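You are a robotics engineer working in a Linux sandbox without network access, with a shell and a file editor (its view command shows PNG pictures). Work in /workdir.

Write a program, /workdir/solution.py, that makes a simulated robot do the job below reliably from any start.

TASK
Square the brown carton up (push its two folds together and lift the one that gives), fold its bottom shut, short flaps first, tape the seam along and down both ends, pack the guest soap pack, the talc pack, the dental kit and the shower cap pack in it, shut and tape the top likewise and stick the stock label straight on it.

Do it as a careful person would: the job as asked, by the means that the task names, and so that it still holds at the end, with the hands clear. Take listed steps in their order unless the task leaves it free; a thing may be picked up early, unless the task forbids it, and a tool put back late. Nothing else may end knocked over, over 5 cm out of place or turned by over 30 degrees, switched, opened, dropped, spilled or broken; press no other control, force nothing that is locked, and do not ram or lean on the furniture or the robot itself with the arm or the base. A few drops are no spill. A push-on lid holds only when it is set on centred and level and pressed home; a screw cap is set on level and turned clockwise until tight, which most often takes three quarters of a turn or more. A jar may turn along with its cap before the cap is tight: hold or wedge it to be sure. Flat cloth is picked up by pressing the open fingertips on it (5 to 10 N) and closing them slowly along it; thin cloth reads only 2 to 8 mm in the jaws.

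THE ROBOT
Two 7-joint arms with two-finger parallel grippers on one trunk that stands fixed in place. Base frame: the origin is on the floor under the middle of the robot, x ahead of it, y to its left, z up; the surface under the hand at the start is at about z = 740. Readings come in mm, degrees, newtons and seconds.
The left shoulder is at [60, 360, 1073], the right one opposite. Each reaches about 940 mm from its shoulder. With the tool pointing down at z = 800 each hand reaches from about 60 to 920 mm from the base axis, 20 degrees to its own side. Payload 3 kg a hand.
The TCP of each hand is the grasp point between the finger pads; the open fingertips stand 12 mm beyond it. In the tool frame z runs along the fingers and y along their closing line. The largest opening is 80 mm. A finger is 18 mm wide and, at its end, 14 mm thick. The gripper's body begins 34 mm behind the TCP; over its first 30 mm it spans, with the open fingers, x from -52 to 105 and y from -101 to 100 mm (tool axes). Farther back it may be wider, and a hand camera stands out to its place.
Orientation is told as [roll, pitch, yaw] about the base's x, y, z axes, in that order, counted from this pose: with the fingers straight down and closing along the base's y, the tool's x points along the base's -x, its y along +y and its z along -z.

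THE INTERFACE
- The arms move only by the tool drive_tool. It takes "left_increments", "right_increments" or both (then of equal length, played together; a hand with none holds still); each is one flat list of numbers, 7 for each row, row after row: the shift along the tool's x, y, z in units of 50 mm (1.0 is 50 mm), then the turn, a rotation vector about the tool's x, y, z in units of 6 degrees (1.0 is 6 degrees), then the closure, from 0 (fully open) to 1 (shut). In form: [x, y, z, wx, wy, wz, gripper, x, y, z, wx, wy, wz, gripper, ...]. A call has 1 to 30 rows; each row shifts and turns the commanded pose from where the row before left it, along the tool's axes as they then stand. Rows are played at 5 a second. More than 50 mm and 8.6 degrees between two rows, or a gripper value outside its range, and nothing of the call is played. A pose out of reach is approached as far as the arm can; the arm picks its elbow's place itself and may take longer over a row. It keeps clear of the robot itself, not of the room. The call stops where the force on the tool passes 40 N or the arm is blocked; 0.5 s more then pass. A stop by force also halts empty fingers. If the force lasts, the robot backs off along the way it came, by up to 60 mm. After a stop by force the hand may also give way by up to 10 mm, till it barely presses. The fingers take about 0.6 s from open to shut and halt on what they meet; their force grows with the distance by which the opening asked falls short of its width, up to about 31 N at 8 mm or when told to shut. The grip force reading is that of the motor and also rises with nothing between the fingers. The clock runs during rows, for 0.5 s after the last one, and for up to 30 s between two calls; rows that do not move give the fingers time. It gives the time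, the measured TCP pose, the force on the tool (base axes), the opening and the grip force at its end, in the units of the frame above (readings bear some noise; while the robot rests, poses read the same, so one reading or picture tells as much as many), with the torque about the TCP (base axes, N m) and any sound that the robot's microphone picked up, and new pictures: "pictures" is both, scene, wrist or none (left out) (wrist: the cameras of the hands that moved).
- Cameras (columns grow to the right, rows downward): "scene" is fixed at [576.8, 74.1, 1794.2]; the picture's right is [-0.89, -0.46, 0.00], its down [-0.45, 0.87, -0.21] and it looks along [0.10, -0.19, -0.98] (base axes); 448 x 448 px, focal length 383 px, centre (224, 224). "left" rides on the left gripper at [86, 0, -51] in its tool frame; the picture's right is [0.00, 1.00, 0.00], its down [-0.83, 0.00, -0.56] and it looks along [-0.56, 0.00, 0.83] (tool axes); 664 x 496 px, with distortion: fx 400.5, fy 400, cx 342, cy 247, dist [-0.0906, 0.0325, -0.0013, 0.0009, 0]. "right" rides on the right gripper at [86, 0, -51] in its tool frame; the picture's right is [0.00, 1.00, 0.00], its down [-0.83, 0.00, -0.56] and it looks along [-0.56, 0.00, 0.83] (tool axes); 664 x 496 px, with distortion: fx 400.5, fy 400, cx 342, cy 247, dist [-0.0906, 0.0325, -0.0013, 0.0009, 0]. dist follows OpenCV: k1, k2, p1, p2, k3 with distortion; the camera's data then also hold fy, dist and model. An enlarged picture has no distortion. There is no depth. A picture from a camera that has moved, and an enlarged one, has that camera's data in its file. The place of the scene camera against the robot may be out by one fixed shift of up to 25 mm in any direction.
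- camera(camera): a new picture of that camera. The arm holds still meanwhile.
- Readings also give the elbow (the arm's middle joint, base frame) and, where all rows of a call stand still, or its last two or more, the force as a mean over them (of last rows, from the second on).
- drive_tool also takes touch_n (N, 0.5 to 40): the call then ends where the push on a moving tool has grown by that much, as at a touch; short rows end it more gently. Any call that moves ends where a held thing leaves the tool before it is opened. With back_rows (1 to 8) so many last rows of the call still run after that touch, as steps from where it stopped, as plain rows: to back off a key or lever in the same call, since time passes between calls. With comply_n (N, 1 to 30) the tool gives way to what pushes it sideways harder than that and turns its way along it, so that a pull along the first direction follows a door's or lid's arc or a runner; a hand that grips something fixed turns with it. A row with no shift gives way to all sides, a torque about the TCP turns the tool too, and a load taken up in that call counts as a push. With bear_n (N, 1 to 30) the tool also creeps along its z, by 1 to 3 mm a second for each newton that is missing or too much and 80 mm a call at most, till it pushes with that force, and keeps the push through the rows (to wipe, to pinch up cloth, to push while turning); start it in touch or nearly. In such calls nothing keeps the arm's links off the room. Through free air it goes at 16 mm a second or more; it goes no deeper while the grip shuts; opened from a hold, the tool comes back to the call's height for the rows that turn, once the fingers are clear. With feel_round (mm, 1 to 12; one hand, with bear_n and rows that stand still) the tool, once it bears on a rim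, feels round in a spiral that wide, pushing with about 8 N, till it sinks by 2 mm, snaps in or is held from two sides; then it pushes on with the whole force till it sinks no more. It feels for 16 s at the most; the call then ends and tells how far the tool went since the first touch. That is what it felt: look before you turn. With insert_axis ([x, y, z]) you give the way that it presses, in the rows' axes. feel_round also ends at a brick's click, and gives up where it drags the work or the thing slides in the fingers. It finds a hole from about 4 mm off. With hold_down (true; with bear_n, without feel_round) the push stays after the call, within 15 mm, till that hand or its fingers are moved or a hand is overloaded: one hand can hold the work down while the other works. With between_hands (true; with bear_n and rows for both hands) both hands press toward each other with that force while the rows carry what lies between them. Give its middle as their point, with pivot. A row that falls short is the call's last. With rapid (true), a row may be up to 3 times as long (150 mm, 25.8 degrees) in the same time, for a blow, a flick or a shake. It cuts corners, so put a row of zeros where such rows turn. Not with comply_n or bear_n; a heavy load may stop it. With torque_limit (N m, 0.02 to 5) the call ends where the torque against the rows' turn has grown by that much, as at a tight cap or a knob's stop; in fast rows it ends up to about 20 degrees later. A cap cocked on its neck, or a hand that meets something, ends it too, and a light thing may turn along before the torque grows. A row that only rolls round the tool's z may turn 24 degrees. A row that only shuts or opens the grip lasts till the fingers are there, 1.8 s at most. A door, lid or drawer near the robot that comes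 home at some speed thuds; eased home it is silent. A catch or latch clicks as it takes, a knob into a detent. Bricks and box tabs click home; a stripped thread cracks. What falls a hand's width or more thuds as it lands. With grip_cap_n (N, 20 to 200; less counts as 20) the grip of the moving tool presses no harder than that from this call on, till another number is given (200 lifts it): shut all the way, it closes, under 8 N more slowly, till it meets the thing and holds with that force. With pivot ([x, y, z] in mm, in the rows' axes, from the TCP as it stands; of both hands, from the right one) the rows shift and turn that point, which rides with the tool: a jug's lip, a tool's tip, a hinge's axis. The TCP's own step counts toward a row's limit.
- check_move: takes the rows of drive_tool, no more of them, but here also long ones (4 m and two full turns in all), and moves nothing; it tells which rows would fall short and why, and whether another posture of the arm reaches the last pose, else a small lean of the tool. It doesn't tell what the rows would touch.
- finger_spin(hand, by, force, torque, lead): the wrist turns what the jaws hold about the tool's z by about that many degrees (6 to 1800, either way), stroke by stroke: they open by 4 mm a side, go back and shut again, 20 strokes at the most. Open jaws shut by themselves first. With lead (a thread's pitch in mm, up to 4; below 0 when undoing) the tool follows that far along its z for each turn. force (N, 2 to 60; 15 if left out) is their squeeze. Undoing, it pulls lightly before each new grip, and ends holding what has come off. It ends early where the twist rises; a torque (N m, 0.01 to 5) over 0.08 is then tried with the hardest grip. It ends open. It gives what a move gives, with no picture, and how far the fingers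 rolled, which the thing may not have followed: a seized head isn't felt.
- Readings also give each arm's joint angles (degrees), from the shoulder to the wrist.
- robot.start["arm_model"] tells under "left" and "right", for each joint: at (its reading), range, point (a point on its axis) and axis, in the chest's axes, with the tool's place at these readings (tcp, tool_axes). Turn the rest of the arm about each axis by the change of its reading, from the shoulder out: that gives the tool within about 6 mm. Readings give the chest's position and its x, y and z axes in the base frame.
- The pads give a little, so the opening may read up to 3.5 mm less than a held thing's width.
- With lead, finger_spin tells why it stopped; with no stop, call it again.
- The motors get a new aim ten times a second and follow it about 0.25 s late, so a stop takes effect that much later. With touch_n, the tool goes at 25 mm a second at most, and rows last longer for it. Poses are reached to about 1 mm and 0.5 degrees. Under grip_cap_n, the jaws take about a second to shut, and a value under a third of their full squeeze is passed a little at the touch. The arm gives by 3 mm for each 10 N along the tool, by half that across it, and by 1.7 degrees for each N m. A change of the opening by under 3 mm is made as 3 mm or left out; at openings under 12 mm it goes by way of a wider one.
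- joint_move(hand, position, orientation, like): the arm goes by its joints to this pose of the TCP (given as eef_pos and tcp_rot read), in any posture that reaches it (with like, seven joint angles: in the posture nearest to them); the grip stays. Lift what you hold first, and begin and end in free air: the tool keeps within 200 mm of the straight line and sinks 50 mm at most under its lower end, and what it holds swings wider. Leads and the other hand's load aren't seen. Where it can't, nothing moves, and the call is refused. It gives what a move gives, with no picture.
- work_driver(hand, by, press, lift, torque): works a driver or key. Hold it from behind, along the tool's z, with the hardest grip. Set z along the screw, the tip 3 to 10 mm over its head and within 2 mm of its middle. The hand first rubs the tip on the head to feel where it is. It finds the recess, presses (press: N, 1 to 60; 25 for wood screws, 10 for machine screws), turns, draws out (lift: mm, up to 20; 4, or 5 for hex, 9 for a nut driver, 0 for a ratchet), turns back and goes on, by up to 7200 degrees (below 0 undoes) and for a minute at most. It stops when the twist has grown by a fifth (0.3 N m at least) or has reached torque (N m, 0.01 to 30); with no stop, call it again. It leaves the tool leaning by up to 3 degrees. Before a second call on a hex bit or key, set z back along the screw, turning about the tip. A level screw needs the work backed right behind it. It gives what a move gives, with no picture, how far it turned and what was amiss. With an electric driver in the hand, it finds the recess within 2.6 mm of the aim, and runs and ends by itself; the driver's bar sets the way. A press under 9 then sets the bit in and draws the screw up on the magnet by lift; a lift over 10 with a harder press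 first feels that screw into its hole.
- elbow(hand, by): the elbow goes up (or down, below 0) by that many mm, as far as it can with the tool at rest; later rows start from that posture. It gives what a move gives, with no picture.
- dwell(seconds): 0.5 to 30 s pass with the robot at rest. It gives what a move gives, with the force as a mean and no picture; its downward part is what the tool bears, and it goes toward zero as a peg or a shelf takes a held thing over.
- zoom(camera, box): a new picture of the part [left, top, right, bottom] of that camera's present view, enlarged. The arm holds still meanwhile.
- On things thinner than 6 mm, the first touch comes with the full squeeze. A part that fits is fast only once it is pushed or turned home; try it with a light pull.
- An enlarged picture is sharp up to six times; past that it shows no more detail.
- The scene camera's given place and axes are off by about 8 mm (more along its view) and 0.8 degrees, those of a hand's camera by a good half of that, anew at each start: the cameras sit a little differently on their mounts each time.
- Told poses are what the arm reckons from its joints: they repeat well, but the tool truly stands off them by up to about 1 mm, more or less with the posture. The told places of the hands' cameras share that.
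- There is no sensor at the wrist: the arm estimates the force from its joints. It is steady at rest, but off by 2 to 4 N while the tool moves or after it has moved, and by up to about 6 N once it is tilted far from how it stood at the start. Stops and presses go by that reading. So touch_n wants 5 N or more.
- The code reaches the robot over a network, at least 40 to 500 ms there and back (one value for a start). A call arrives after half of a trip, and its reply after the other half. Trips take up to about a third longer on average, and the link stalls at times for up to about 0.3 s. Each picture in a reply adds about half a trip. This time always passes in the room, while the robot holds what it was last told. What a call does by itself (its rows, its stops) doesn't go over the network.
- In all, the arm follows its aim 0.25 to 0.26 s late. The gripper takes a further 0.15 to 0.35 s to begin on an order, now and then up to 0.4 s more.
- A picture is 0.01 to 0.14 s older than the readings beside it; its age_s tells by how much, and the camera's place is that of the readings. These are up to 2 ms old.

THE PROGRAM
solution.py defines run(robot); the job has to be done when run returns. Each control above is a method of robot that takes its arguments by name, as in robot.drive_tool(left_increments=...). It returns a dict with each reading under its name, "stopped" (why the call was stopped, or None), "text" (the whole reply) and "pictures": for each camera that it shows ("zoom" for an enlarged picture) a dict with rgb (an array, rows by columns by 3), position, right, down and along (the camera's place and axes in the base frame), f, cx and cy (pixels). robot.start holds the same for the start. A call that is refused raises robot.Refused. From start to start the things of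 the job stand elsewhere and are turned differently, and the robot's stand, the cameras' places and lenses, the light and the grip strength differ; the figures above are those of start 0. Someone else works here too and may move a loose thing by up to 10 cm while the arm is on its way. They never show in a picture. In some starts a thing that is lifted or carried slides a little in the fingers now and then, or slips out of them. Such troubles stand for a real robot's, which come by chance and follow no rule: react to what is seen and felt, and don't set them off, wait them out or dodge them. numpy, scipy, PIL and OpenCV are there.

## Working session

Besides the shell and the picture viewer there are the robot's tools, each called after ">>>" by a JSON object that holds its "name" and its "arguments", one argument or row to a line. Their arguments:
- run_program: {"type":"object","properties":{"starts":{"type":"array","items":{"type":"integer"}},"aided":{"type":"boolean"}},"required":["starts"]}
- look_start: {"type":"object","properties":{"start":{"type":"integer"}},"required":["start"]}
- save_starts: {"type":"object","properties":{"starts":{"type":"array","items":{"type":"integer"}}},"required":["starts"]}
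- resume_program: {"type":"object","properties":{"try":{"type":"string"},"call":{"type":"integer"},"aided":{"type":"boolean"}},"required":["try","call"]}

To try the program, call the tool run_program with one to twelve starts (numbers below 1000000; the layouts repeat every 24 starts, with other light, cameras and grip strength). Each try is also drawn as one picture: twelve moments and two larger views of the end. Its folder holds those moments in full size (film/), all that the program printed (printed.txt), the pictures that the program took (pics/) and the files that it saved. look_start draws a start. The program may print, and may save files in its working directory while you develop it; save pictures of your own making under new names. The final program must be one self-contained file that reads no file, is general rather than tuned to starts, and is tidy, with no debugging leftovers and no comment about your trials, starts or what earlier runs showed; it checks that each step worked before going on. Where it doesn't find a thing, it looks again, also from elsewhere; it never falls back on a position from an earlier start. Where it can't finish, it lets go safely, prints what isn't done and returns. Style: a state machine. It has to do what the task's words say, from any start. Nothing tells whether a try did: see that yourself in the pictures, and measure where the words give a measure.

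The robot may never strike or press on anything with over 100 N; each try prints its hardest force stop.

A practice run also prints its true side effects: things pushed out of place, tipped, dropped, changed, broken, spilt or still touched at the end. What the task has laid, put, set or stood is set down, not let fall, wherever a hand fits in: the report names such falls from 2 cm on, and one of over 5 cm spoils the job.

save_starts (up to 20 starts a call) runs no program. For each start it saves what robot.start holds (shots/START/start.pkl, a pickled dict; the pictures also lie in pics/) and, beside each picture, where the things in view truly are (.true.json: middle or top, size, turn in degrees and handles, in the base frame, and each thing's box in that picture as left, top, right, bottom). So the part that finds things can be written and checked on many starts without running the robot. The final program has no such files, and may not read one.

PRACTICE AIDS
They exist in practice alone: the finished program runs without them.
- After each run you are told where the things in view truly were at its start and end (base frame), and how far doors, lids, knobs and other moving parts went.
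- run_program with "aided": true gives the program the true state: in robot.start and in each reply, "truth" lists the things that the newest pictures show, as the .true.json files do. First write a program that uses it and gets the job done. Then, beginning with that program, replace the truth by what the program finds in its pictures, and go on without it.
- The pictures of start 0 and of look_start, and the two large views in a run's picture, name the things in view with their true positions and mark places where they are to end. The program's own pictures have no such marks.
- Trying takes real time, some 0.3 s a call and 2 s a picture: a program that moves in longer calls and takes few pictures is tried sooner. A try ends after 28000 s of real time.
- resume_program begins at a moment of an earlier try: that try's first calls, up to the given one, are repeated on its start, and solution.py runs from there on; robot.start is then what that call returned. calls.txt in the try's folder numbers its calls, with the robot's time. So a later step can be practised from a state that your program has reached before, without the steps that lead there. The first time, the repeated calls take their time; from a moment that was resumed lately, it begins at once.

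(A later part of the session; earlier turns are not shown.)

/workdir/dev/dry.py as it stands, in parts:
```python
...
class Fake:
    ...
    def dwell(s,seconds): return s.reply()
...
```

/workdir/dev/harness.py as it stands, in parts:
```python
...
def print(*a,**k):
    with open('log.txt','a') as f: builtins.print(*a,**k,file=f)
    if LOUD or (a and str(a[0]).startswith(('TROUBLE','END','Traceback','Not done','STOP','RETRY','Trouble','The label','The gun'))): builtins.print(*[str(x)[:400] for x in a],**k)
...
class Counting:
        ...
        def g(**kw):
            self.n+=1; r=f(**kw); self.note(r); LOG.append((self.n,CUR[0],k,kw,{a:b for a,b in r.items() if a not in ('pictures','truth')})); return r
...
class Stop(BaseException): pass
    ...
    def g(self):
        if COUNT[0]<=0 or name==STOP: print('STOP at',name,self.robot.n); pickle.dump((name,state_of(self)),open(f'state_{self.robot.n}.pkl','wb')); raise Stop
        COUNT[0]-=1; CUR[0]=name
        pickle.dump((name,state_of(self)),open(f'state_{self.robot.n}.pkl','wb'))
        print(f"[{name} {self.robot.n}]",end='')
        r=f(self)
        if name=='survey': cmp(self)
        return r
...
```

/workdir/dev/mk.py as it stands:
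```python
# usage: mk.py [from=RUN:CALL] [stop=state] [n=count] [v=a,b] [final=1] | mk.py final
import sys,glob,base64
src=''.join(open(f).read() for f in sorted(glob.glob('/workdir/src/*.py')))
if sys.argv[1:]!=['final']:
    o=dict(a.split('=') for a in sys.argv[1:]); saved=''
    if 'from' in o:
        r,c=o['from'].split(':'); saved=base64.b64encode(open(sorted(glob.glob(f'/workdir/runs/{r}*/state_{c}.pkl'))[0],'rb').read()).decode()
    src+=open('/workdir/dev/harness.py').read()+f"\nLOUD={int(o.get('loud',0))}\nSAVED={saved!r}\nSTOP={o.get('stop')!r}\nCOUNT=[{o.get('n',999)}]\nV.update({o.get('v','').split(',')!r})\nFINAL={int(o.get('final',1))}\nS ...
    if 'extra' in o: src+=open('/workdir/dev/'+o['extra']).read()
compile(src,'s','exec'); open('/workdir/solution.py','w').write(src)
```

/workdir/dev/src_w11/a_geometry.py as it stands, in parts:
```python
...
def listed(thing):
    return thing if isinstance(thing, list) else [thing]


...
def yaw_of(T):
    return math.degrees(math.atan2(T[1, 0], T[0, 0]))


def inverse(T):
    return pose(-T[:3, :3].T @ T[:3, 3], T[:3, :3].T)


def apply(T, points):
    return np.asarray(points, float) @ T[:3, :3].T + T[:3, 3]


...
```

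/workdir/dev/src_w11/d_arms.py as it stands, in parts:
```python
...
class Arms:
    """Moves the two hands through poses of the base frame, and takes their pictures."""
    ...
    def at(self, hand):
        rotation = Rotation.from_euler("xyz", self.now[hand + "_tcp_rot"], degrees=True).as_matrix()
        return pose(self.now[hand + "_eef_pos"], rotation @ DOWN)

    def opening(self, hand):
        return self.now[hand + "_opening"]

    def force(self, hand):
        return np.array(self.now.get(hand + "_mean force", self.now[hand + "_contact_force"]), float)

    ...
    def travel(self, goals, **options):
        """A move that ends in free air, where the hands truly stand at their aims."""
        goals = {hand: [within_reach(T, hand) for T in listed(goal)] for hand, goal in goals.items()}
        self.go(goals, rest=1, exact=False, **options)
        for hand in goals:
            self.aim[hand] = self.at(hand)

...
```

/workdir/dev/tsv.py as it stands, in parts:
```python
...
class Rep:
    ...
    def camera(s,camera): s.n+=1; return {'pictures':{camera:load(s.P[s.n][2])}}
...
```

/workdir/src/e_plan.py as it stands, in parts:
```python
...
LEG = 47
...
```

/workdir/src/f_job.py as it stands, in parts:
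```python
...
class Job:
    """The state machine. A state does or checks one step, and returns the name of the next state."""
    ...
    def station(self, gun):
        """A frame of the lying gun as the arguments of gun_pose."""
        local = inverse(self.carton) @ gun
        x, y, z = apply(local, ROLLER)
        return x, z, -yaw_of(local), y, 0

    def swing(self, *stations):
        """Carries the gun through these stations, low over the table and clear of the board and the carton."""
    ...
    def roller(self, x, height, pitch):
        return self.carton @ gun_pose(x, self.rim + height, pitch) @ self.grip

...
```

```bash
cd /workdir/dev; cat tgh.py | head -40; cat > x.py <<'E'
PICS=[]
def tell(job,tag):
    a=job.arms; F=a.force('right'); T=a.now['right_torque']; o=a.opening('right')
    r=job.robot.camera(camera='right'); N={t['name']:t for t in r.get('truth',[])}; g=N.get('blue tape gun')
    G=a.at('right')@inverse(job.grip); tilt=math.degrees(math.acos(np.clip(G[2,2],-1,1)))
    PICS.append(dict(tag=tag,pic=r['pictures']['right'],at=a.at('right'),grip=job.grip,truth=g,mount=a.mount['right'],tone=a.table_tone['right'],opening=o))
    pickle.dump(PICS,open('inhand.pkl','wb'))
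    print(f"\n{tag} t={r['time_s'] if 'time_s' in r else 0:.0f} o={o} plan tilt {tilt:.1f} yaw {yaw_of(G):.1f} g={g and (apply(inverse(G),g['centre']),g['yaw'],g.get('tilt'))}",end='')
_tr=Arms.travel
def _tape(self):
    arms=self.arms; legs=[]
    Arms.travel=lambda a,goals,**o: legs.append(listed(goals['right']))
    self.swing(self.station(self.table.gun), (150, 0, 90, -390, 30), (145, self.rim - LEG, 90, -125, 90))
    Arms.travel=_tr
    way=legs[0]; tell(self,'grasp')
    for a,b in ((0,1),(1,8),(8,16),(16,24),(24,32)):
        arms.travel({'right':way[a:b]}); tell(self,f'k{b}')
        if b==1: self.robot.dwell(seconds=5); tell(self,'wait')
    arms.travel({"right": self.roller(140, -LEG, 90)}, step=30); tell(self,'wall')
    raise Stop
Job.tape=_tape
E
cd ..; python3 dev/mk.py from=080_start3:105 stop=flip n=6 extra=x.py final=0 loud=1
```

```text
from ds import *
UP=pose([0,0,0],turn(EX,90))
def in_hand(view,frame):
    model=[(c,apply(inverse(UP),p)) for c,p in GUN]
    f,s=fit([view],model,[frame@UP],9,9); return f@inverse(UP),s
ims=[]
for run in ('076_start1','076_start13'):
    P=shots(run); st,log=pickle.load(open(f'/workdir/runs/{run}/log.pkl','rb')); R={n:r for n,_,k,kw,r in log}
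    last=None
    for n,s,k,kw,r in log:
        if 'right_eef_pos' in r: last=r
        if k=='camera' and last and 15<last['right_opening']<30:
            S=P[n][3]; v=View(load(P[n][2]),S['arms']['mount']['right'],S['arms']['table_tone']['right'],22)
            T=pose(last['right_eef_pos'],Rotation.from_euler('xyz',last['right_tcp_rot'],degrees=True).as_matrix()@DOWN)@inverse(gun_grasp())
            f,sc=in_hand(v,T); D=inverse(T)@f
            print(run,n,D[:3,3].round(1),Rotation.from_matrix(D[:3,:3]).as_rotvec(degrees=True).round(1),'roller',(apply(D,ROLLER)-ROLLER).round(1),round(sc,2))
            if run=='076_start1' and len(ims)<10:
                im=load(P[n][2])['rgb'].copy(); draw(im,v,GUN,f); ims.append(im)
save(tile([ims[i] for i in (5,6,7)],3),'m1.png')
```

>>> {"name": "resume_program", "arguments": {
  "try": "080_start3",
  "call": 105,
  "aided": true
}}

```text
start 3: the program ran to its end; ended at 350 s after 24 calls; force stops 0; side effects: gc carton back bottom is still touched; gc carton front bottom is still touched; gc gun is still touched; picture: runs/083_start3/film.png
truly, at the start (base frame, mm): brown carton middle [648.0, -176.0, 742.0], turned -56.0 degrees; guest soap pack middle [745.0, 182.0, 756.0], turned -166.0 degrees; brown carton inside top [611.0, -201.0, 818.0], turned -56.0 degrees; talc pack middle [808.0, 293.0, 757.0], turned -146.0 degrees; dental kit middle [602.0, 67.0, 754.0], turned -31.0 degrees; shower cap pack middle [612.0, 180.0, 754.0], turned 70.0 degrees; stock label middle [856.0, 104.0, 815.0], turned -93.0 degrees; brown carton left bottom flap middle [558.0, -195.0, 748.0], turned to 0.0 degrees (shut 90.0, open 0.0); brown carton front bottom flap middle [575.0, -226.0, 742.0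], turned to 0.0 degrees (shut 90.0, open 0.0); brown carton left wall middle [628.0, -147.0, 748.0], turned to 2.0 degrees (shut 90.0, open 0.0); brown carton back bottom flap middle [659.0, -350.0, 751.0], turned to 0.0 degrees (shut 90.0, open 0.0); brown carton left top flap middle [699.0, -99.0, 748.0], turned to 0.0 degrees (shut 90.0, open 0.0); brown carton front top flap middle [722.0, -126.0, 742.0], turned to 0.0 degrees (shut 90.0, open 0.0); brown carton back wall middle [733.0, -300.0, 751.0], turned to 178.0 degrees (shut 90.0, open 0.0); label feeder middle [882.0, 103.0, 777.0], turned -93.0 degrees; brown carton back top flap middle [806.0, -250.0, 751.0], turned to 0.0 degrees (shut 90.0, open 0.0)
truly, at the end (base frame, mm): brown carton middle [653.0, -72.0, 866.0], turned 179.0 degrees; guest soap pack middle [745.0, 182.0, 756.0], turned -166.0 degrees; brown carton inside top [652.0, -148.0, 911.0], turned 179.0 degrees; talc pack middle [808.0, 293.0, 757.0], turned -146.0 degrees; dental kit middle [615.0, 300.0, 754.0], turned 0.0 degrees; shower cap pack middle [612.0, 180.0, 754.0], turned 70.0 degrees; stock label middle [856.0, 104.0, 815.0], turned -93.0 degrees; brown carton right bottom flap middle [577.0, -148.0, 913.0], turned to 90.0 degrees (shut 90.0, open 0.0); blue tape gun middle [845.0, -148.0, 1016.0], turned 86.0 degrees; brown carton right wall middle [539.0, -147.0, 866.0], turned to 89.2 degrees (shut 90.0, open 0.0); brown carton back bottom flap middle [650.0, -187.0, 917.0], turned to 90.1 degrees (shut 90.0, open 0.0); brown carton front bottom flap middle [652.0, -110.0, 917.0], turned to 90.3 degrees (shut 90.0, open 0.0); brown carton back wall middle [649.0, -225.0, 866.0], turned to 90.8 degrees (shut 90.0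, open 0.0); brown carton right top flap middle [539.0, -147.0, 781.0], turned to -0.0 degrees (shut 90.0, open 0.0); brown carton left bottom flap middle [725.0, -149.0, 913.0], turned to 90.0 degrees (shut 90.0, open 0.0); brown carton left wall middle [763.0, -150.0, 866.0], turned to 89.2 degrees (shut 90.0, open 0.0)
truly, parts that move: brown carton left bottom flap turns from 90 (shut) to 0 (open) degrees: 0 at the start, 0 to 90 on the way, 90 at the end; brown carton front bottom flap turns from 90 (shut) to 0 (open) degrees: 0 at the start, 0 to 90.3 on the way, 90.3 at the end; brown carton left wall turns from 90 (shut) to 0 (open) degrees: 2 at the start, 2 to 89.3 on the way, 89.2 at the end; brown carton back bottom flap turns from 90 (shut) to 0 (open) degrees: 0 at the start, 0 to 90.2 on the way, 90.1 at the end; brown carton left top flap turns from 90 (shut) to 0 (open) degrees: 0 at the start, 0 to 0 on the way, 0 at the end; brown carton front top flap turns from 90 (shut) to 0 (open) degrees: 0 at the start, 0 to 0 on the way, 0 at the end; brown carton back wall turns from 90 (shut) to 0 (open) degrees: 178 at the start, 90.7 to 178 on the way, 90.8 at the end; brown carton back top flap turns from 90 (shut) to 0 (open) degrees: 0 at the start, 0 to 0.8 on the way, 0.6 at the end
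[take_gun 105]  gun [ 779. -626.] 25 s=0.82
grasp t=0 o=22.0 plan tilt 0.2 yaw 24.7 g=(array([-2.5, -0.1, 28.1]), 25.0, 0)
k1 t=0 o=22.0 plan tilt 0.3 yaw 24.7 g=(array([-2. , -0.2, 28.3]), 25.0, 1)
wait t=0 o=22.0 plan tilt 0.3 yaw 24.7 g=(array([-2. , -0.2, 28.3]), 25.0, 1)
k8 t=0 o=22.0 plan tilt 14.3 yaw -28.3 g=(array([-2.6,  0.8, 27.9]), -28.0, 15)
k16 t=0 o=22.0 plan tilt 30.1 yaw -89.9 g=(array([-2.1,  0. , 28.7]), -90.0, 31)
k24 t=0 o=22.0 plan tilt 57.9 yaw -90.8 g=(array([-2.4,  0.2, 27.7]), -91.0, 59)
k32 t=0 o=22.0 plan tilt 89.7 yaw -123.3 g=(array([-2.2, -0.4, 27.6]), 111.0, 91)
wall t=0 o=22.0 plan tilt 90.1 yaw 41.6 g=(array([-2.6, -0.7, 27.8]), 86.0, 91)END 129 349.0
```

```bash
cd /workdir; wc -l src/*.py; cat src/a_geometry.py src/b_view.py src/c_find.py
```

```text
  113 src/a_geometry.py
  153 src/b_view.py
  169 src/c_find.py
  155 src/d_arms.py
  280 src/e_plan.py
  903 src/f_job.py
 1773 total
"""Squares a flat carton, tapes its bottom, packs it, tapes its top and labels it, with two arms."""
import collections
import contextlib
import itertools
import math

import cv2
import numpy as np
from scipy.optimize import least_squares
from scipy.spatial.transform import Rotation

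EX, EY, EZ = np.eye(3)
DOWN = np.diag([-1.0, 1.0, -1.0])
HANDS = ("left", "right")
SIDE = {"left": 1, "right": -1}
SHOULDER = {"left": np.array([60.0, 360.0, 1073.0]), "right": np.array([60.0, -360.0, 1073.0])}
TABLE = 740.0


class Trouble(Exception):
    """A step did not work."""


# ---------------------------------------------------------------- geometry

def sin(degrees):
    return np.sin(np.radians(degrees))


def cos(degrees):
    return np.cos(np.radians(degrees))


def wrap(degrees, period=360):
    return (degrees + period / 2) % period - period / 2


def lack(have, need):
    return max(0.0, need - have)


def listed(thing):
    return thing if isinstance(thing, list) else [thing]


def unit(v):
    return np.asarray(v, float) / np.linalg.norm(v)


def turn(axis, degrees):
    return Rotation.from_rotvec(unit(axis) * math.radians(degrees)).as_matrix()


def axes(z, x):
    """Tool axes with the fingers along z and the camera's side as near to x as may be."""
    z = unit(z)
    x = unit(np.asarray(x, float) - z * np.dot(z, x))
    return np.column_stack([x, np.cross(z, x), z])


def pose(place, rotation=np.eye(3)):
    T = np.eye(4)
    T[:3, :3], T[:3, 3] = rotation, place
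    return T


def tip_pose(place, rotation, tip):
    """The pose that brings the point tip of the tool to place."""
    return pose(np.asarray(place, float) - rotation @ tip, rotation)


def inward(hand, lean, camera):
    """Tool axes that lean from the hand's own side toward the middle."""
    return axes([0, -SIDE[hand] * sin(lean), -cos(lean)], camera)


def on_table(x, y, yaw):
    return pose([x, y, TABLE], turn(EZ, yaw))


def yaw_of(T):
    return math.degrees(math.atan2(T[1, 0], T[0, 0]))


def inverse(T):
    return pose(-T[:3, :3].T @ T[:3, 3], T[:3, :3].T)


def apply(T, points):
    return np.asarray(points, float) @ T[:3, :3].T + T[:3, 3]


def shifted(T, by):
    return pose(T[:3, 3] + by, T[:3, :3])


def raised(T, by):
    return shifted(T, by * EZ)


def gap(A, B):
    """Distance and angle between two poses."""
    return (np.linalg.norm(A[:3, 3] - B[:3, 3]),
            math.degrees(Rotation.from_matrix(A[:3, :3].T @ B[:3, :3]).magnitude()))


def blend(A, B, share):
    twist = Rotation.from_matrix(A[:3, :3].T @ B[:3, :3]).as_rotvec()
    return pose(A[:3, 3] + share * (B[:3, 3] - A[:3, 3]), A[:3, :3] @ Rotation.from_rotvec(twist * share).as_matrix())


def grid(*ranges):
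    return np.array(list(itertools.product(*ranges)), float)


# ---------------------------------------------------------------- pictures

CAMERA_AT = np.array([86.0, 0.0, -51.0])
CAMERA_AXES = np.array([EY, unit([-0.83, 0, -0.56]), unit([-0.56, 0, 0.83])])
TONE = np.array([[1, -1, 0], [0, -1, 1], [0, 0.3, 0]], np.float32)
COLOURS = {name: np.array(tone) for name, tone in {
    "light": (0, 0, 0.02), "shade": (0, 0, -0.16), "white": (-0.05, 0.16, 0.05), "dark": (0, 0.24, -0.27),
    "card": (0.14, -0.11, -0.14), "orange": (0.32, -0.45, -0.14), "yellow": (0.09, -0.8, 0),
    "green": (-0.58, -0.26, -0.06), "blue": (-0.5, 0.55, -0.13), "pink": (0.3, 0.3, -0.05)}.items()}
PAD = np.array([[9, 39.6, 10.1], [9, 49.0, 10.0], [9, 48.9, -5.3], [-9, 48.9, -5.0], [-9, 40.8, -4.8]])
PADS_IN_VIEW = np.array([0.0, 38.0, 92.0])


class Edges:
    """The edges of a model, cut into pieces of three points each."""

    def __init__(self, segments, piece=20.0):
        points, ways = [], []
        for a, b in np.asarray(segments, float):
            count = max(1, round(np.linalg.norm(b - a) / piece))
            shares = (np.arange(3 * count) + 0.5) / (3 * count)
            points += list(a + np.outer(shares, b - a))
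            ways += [unit(b - a)] * (3 * count)
        self.points, self.ways = np.array(points), np.array(ways)


class View:
    """A picture of a hand's camera.

    Its tone is red over green, blue over green and brightness, as logarithms, counted from the table's tone.
    """

    def __init__(self, picture, mount=np.eye(4), table=0.0, opening=None):
        told = pose(picture["position"], np.column_stack([picture[k] for k in ("right", "down", "along")]))
        self.pose = told @ mount
        self.place = self.pose[:3, 3]
        self.focus = np.array([picture["f"], picture["fy"]])
        self.centre = np.array([picture["cx"], picture["cy"]]) - 0.5
        self.distortion = picture["dist"]
        light = np.log(cv2.GaussianBlur(picture["rgb"].astype(np.float32), (0, 0), 0.8) + 12)
        self.tone = light @ TONE.T - np.float32(table)
        self.clear = np.ones(light.shape[:2], np.float32)
        self.smooth = {}
        if opening is not None:
            self.hide_fingers(told @ inverse(pose(CAMERA_AT, CAMERA_AXES.T)), opening)

    def hide_fingers(self, tool, opening):
        for side in (-1, 1):
            corners = [[x, side * (opening / 2 + y), z] for x in (-12, 12)
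                       for y, z in ((-2, 14), (16, 14), (-2, -10), (19, -10), (10, -40), (36, -40))]
            self.hide(apply(tool, corners))

    def hide(self, points):
        """Leaves out what lies behind the hull of these points."""
        outline = cv2.convexHull(np.round(self.project(points)).clip(-5000, 5000).astype(np.int32))
        cv2.fillConvexPoly(self.clear, outline, 0.0)

    def project(self, points):
        local = (np.asarray(points, float) - self.place) @ self.pose[:3, :3]
        depth = np.maximum(local[..., 2], 5.0)
        x, y = local[..., 0] / depth, local[..., 1] / depth
        k1, k2, p1, p2, k3 = self.distortion
        r = np.minimum(x * x + y * y, 2.0)
        gain = 1 + r * (k1 + r * (k2 + r * k3))
        return np.stack([x * gain + 2 * p1 * x * y + p2 * (r + 2 * x * x),
                         y * gain + 2 * p2 * x * y + p1 * (r + 2 * y * y)], -1) * self.focus + self.centre

    @staticmethod
    def sample(image, pixels):
        """The image at these pixels (rows by columns by 2); zero outside it."""
        return cv2.remap(image, pixels.astype(np.float32), None, cv2.INTER_LINEAR)

    def tones(self, points):
        """The tone at these points (rows by columns by 3), and whether they are in view."""
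        pixels = self.project(points)
        return self.sample(self.tone, pixels), self.sample(self.clear, pixels) > 0.99

    def steps(self, points, ways, width):
        """For each piece of each of several placed models: the step in tone across it, and whether it is in view."""
        if width not in self.smooth:
            self.smooth[width] = cv2.GaussianBlur(self.tone, (0, 0), width / 2)
        pixels = self.project(points)
        along = self.project(points + ways) - pixels
        across = along[..., ::-1] * (width, -width) / (np.linalg.norm(along, axis=-1, keepdims=True) + 1e-9)
        step = self.sample(self.smooth[width], pixels + across) - self.sample(self.smooth[width], pixels - across)
        seen = np.minimum(self.sample(self.clear, pixels + across), self.sample(self.clear, pixels - across))
        return (step.reshape(len(points), -1, 3, 3).mean(axis=2),
                seen.reshape(len(points), -1, 3).min(axis=2) > 0.99)


def find_mount(pictures):
    """How a hand's camera truly sits against its told place, from the pads of the open fingers in its pictures."""
    local = dict(position=CAMERA_AT, right=CAMERA_AXES[0], down=CAMERA_AXES[1], along=CAMERA_AXES[2])
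    views = [View({**picture, **local}) for picture in pictures]
    mirrored = (PAD * (1, -1, 1))[::-1]
    edges = Edges([pair for pad in (PAD, mirrored) for pair in zip(pad, pad[1:])], piece=6)
    points, ways = (edges.points - CAMERA_AT) @ CAMERA_AXES.T, edges.ways @ CAMERA_AXES.T
    best = np.zeros(4)
    stages = [(14, 24, 21, 0, 7), (3, 6, 9, 0, 4), (1.2, 3, 7, 0.6, 3)] + [(0.4, 1.2, 5, 0.3, 1.5)] * 3
    for reach, depth, count, roll, width in stages:
        span = np.linspace(-1, 1, count)
        tries = best + grid(reach * span, reach * span, depth * span, np.unique(np.linspace(-roll, roll, 5)))
        rolls = Rotation.from_euler("z", tries[:, 3:], degrees=True).as_matrix()
        placed = (points - tries[:, None, :3]) @ rolls @ CAMERA_AXES + CAMERA_AT
        score = sum(np.tanh(6 * view.steps(placed, ways @ rolls @ CAMERA_AXES, width)[0][..., 2]).mean(axis=1)
                    for view in views)
        best = tries[np.argmax(score)]
    return pose(best[:3], turn(EZ, best[3]))


def find_table_tone(views):
    """The tone of the bare table where it is well lit: its hue is the commonest there, but for the carton's."""
    strip = grid(range(600, 780, 10), range(-750, 320, 10), [TABLE])[None]
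    tones = np.concatenate([tone[seen] for tone, seen in (view.tones(strip) for view in views)])

    def like(hue, within=0.05):
        return np.linalg.norm(tones[:, :2] - hue, axis=1) < within

    hue = max(tones[::5, :2], key=lambda hue: like(hue).sum() - 4 * like(hue - COLOURS["card"][:2]).sum())
    bare = tones[like(hue, 0.09)]
    low, high = np.percentile(bare[:, 2], (30, 80))
    return np.median(bare[(bare[:, 2] >= low) & (bare[:, 2] <= high)], axis=0)


def find_table_edge(views, start, way, breadth):
    """How far from start, along way, the table begins; or the view begins, if the table's edge is out of it."""
    depths = np.arange(0, 360, 3)
    points = start + depths[:, None, None] * way + np.outer(np.arange(0, breadth, 10), np.cross(EZ, way))
    tones, seen = zip(*(view.tones(points) for view in views))
    light = np.ma.array(np.array(tones)[..., 2], mask=~np.array(seen)).mean(axis=0)
    rise = np.ma.median(light[4:] - light[:-4], axis=1)
    return float(depths[2 + rise.argmax()] if rise.max() > 0.06 else depths[np.argmax(light.count(axis=1) > 0)])


def find_squint(sightings):
    """The turn of a camera about the finger pads that makes its sightings of things from two sides agree.

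    A sighting is a pair of a view and the place of the thing in it.
    """
    def turned(angles):
        return tip_pose(PADS_IN_VIEW, Rotation.from_euler("xy", angles, degrees=True).as_matrix(), PADS_IN_VIEW)

    def place(view, seen_at, angles):
        camera = view.pose @ turned(angles)
        ray = camera[:3, :3] @ apply(inverse(view.pose), seen_at)
        return (camera[:3, 3] + ray * (seen_at[2] - camera[2, 3]) / ray[2])[:2]

    def misses(angles):
        return np.concatenate([place(*one, angles) - place(*other, angles) for one, other in sightings] + [angles])

    return turned(least_squares(misses, np.zeros(2), loss="soft_l1", f_scale=2).x)


# ---------------------------------------------------------------- finding things

PACKS = {"talc pack": ("green", (88, 48, 34)), "guest soap pack": ("yellow", (84, 54, 32)),
         "shower cap pack": ("pink", (70, 50, 28)), "dental kit": ("blue", (125, 36, 28))}


def block(length, width, height):
    return grid((-length / 2, length / 2), (-width / 2, width / 2), (0, height))


def drum(x, y, radius, *heights):
    return np.array([[x + radius * cos(a), y + radius * sin(a), z] for a in range(0, 360, 20) for z in heights])


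# A model is a list of convex parts: the colours along a part's outline, and its corners in the thing's frame.
FLAT_CARTON = [(["card"], np.vstack([grid((-127, 127), [107], (0, 7)), grid((-127, 127), [-257], (4, 11))]))]
WALL_ANGLES = (0, 12, 24, 36, 48, 60, 72, 90)
GUN = [(["blue"], drum(33.5, 10, 37, 53)), (["orange"], drum(33.5, 10, 54, 5, 53)),
       (["blue"], grid((-152, -20), (-28, -7), (14, 44)))]
UPTURNED_GUN = [(["shade", "light"], np.array([[-41, -17, 54], [-41, 37, 54], [142, 62, 54], [66, -17, 54]])),
                (["orange"], drum(33.5, -10, 54, 0, 48)[20:]), (["blue"], grid((-152, -41), (7, 28), (11, 41)))]
FEEDER = [(["light"], grid((-57, 57), (-38, 38), [75])), (["dark"], grid((-28, 82), (-59, 59), (0, 74)))]


def pack_model(name, size):
    return [([PACKS[name][0], "white"], block(*size))]


def tube_model(angle):
    """The carton on its side, with its short walls raised by this angle."""
    bottom = grid((-127, 127), (-113, 113), [0])
    top = bottom + [0, -150 * cos(angle), 7 + 150 * sin(angle)]
    return [(["card"], np.vstack([bottom, top]))] if angle else FLAT_CARTON


def nearest_colour(tones):
    distances = [((tones - tone) ** 2).sum(axis=-1) for tone in COLOURS.values()]
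    return np.array(list(COLOURS))[np.argmin(distances, axis=0)]


def colour_share(views, points, *colours):
    """The share of these points that show one of the colours, in the view in which it is largest."""
    return max(np.mean(seen & np.isin(nearest_colour(tones), colours))
               for tones, seen in (view.tones(points[None]) for view in views))


def patches(views, colour, height, front, area):
    """The largest patches of a colour on a level plane above the table: for each, the frame of its rectangle."""
    xs, ys = np.arange(front - 30, 1020, 3), np.arange(-900, 520, 3)
    points = grid(xs, [0], [TABLE + height])[:, None] + np.outer(ys, EY)
    found = []
    for view in views:
        tones, seen = view.tones(points)
        mask = np.uint8(seen & (nearest_colour(cv2.blur(tones, (3, 3))) == colour))
        mask = cv2.morphologyEx(mask, cv2.MORPH_OPEN, np.ones((3, 3)))
        mask = cv2.morphologyEx(mask, cv2.MORPH_CLOSE, np.ones((7, 7)))
        for outline in cv2.findContours(mask, cv2.RETR_EXTERNAL, cv2.CHAIN_APPROX_SIMPLE)[0]:
            share = 9 * cv2.contourArea(outline) / area
            corners = cv2.boxPoints(cv2.minAreaRect(outline))[:, ::-1] * 3 + (xs[0], ys[0])
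            long_side = max(corners[1] - corners[0], corners[2] - corners[1], key=np.linalg.norm)
            if 0.2 < share < 4:
                yaw = math.degrees(math.atan2(long_side[1], long_side[0]))
                found.append((abs(math.log(share)), on_table(*corners.mean(axis=0), yaw)))
    kept = []
    for _, frame in sorted(found, key=lambda item: item[0]):
        if all(gap(frame, other)[0] > 25 for other in kept):
            kept.append(frame)
    return kept[:4]


def outline(view, corners, frame, open_top):
    """The edges that bound a convex part in a view; of an open-topped part only those that reach the table."""
    order = cv2.convexHull(view.project(apply(frame, corners)).astype(np.float32), returnPoints=False).ravel()
    segments = zip(corners[order], corners[np.roll(order, -1)])
    return Edges([(a, b) for a, b in segments if not open_top or min(a[2], b[2]) < 1])


def rate(views, model, frame, shifts, size, open_top):
    """How well the model's outlines lie on edges in the views, for several small shifts and turns of its frame."""
    rotations = frame[:3, :3] @ Rotation.from_euler("z", shifts[:, 2:], degrees=True).as_matrix()
    places = frame[:3, 3] + shifts[:, :2] @ frame[:3, :2].T
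    total, count = np.zeros(len(shifts)), np.zeros(len(shifts))
    for view in views:
        width = max(1.5, round(0.8 * size * view.focus[0] / np.linalg.norm(view.place - frame[:3, 3])))
        for colours, corners in model:
            edges = outline(view, corners, frame, open_top)
            step, seen = view.steps(edges.points @ rotations.transpose(0, 2, 1) + places[:, None],
                                    edges.ways @ rotations.transpose(0, 2, 1), width)
            fitting = np.tanh(np.max([-step @ unit(COLOURS[colour]) for colour in colours], axis=0) / 0.1)
            strength = np.tanh(np.linalg.norm(step, axis=-1) / 0.15)
            total += (seen * (fitting + strength) / 2).sum(axis=1)
            count += seen.sum(axis=1)
    return total / (count + 4)


def fit(views, model, guesses, reach=15.0, swing=12.0, open_top=False):
    """The frame near one of the guesses in which the model suits the views best, and its score from 0 to 1."""
    radius = np.linalg.norm(np.vstack([corners for _, corners in model])[:, :2], axis=1).max()
    size, frames, score = min(12.0, reach / 3), guesses, 0.0
    while frames and size > 0.4:
        span, angle = np.arange(-reach, reach + 0.01, size), math.degrees(size / radius)
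        shifts = grid(span, span, np.linspace(-swing, swing, 2 * math.ceil(swing / angle) + 1))
        scores = np.array([rate(views, model, frame, shifts, size, open_top) for frame in frames])
        which, best = np.unravel_index(scores.argmax(), scores.shape)
        frames, score = [frames[which] @ pose([*shifts[best, :2], 0], turn(EZ, shifts[best, 2]))], scores.max()
        size, reach, swing = size / 2, size * 1.5, angle * 1.5
    return (frames[0] if frames else None), score


def find_pack(views, front, name, *known):
    """A pack's frame, its size as it lies, and the score."""
    colour, (length, width, height) = PACKS[name]
    best = None, None, 0.0
    for size in ((length, width, height), (length, height, width), (width, height, length)):
        guesses = patches(views, colour, size[2] * 0.7, front, size[0] * size[1])
        frame, score = fit(views, pack_model(name, size), guesses + list(known), swing=20)
        if score > best[2] + 0.03:
            best = frame, size, score
    return best


def find_flat_carton(views, front, *known):
    guesses = [on_table(*frame[:2, 3], wrap(yaw_of(frame) + 90, 180)) @ pose(75 * EY)
               for frame in patches(views, "card", 8, front, 364 * 254)]
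    return fit(views, FLAT_CARTON, guesses + list(known), reach=36)


def find_gun(views, front, *known):
    """The gun's frame on the table, whether it lies upside down, and the score."""
    rolls = patches(views, "orange", 45, front, 11000)
    found = []
    for model, roll_at, side, dullness in ((GUN, (33.5, 10, 0), -1, 0), (UPTURNED_GUN, (45, -25, 0), 1, 0.1)):
        def handle_share(frame):
            return colour_share(views, apply(frame, grid(range(-140, -45, 5), (14 * side, 21 * side), [42])), "blue")

        guesses = [max((on_table(*roll[:2, 3], yaw) @ inverse(pose(roll_at)) for yaw in range(0, 360, 3)),
                       key=handle_share) for roll in rolls]
        frame, score = fit(views, model, guesses + list(known), reach=27, swing=12)
        found.append((frame, model is UPTURNED_GUN, score + dullness if score and handle_share(frame) > 0.4 else 0.0))
    return max(found, key=lambda option: option[-1])


def find_roll(views, spots):
    """The middle of the gun's roll, however the gun lies: among these spots, where most views show its colour."""
    votes = sum(seen & (nearest_colour(tones) == "orange") for tones, seen in (view.tones(spots) for view in views))
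    likely = spots[(votes >= 2) & (votes >= np.sort(votes, axis=None)[-40])]
    if not len(likely):
        return None
    near = np.linalg.norm(likely[:, None] - likely[::len(likely) // 300 + 1], axis=2) < 80
    return likely[near[:, near.sum(axis=0).argmax()]].mean(axis=0)


def find_feeder(views, front, *known):
    guesses = [on_table(*frame[:2, 3], yaw) @ pose(-27 * EX)
               for frame in patches(views, "dark", 55, front, 14000) for yaw in range(-60, 61, 30)]
    return fit(views, FEEDER, guesses + list(known), reach=36, swing=16)


def sightings(views, models):
    """Of the things that both of two views show well: where each view has them."""
    pairs = []
    for model, frame in models:
        middle = np.vstack([corners for _, corners in model]).mean(axis=0)
        fits = [fit([view], model, [frame], 9, 3) for view in views]
        if all(score > 0.5 for _, score in fits):
            pairs.append([(view, apply(seen, middle)) for view, (seen, _) in zip(views, fits)])
    return pairs
```

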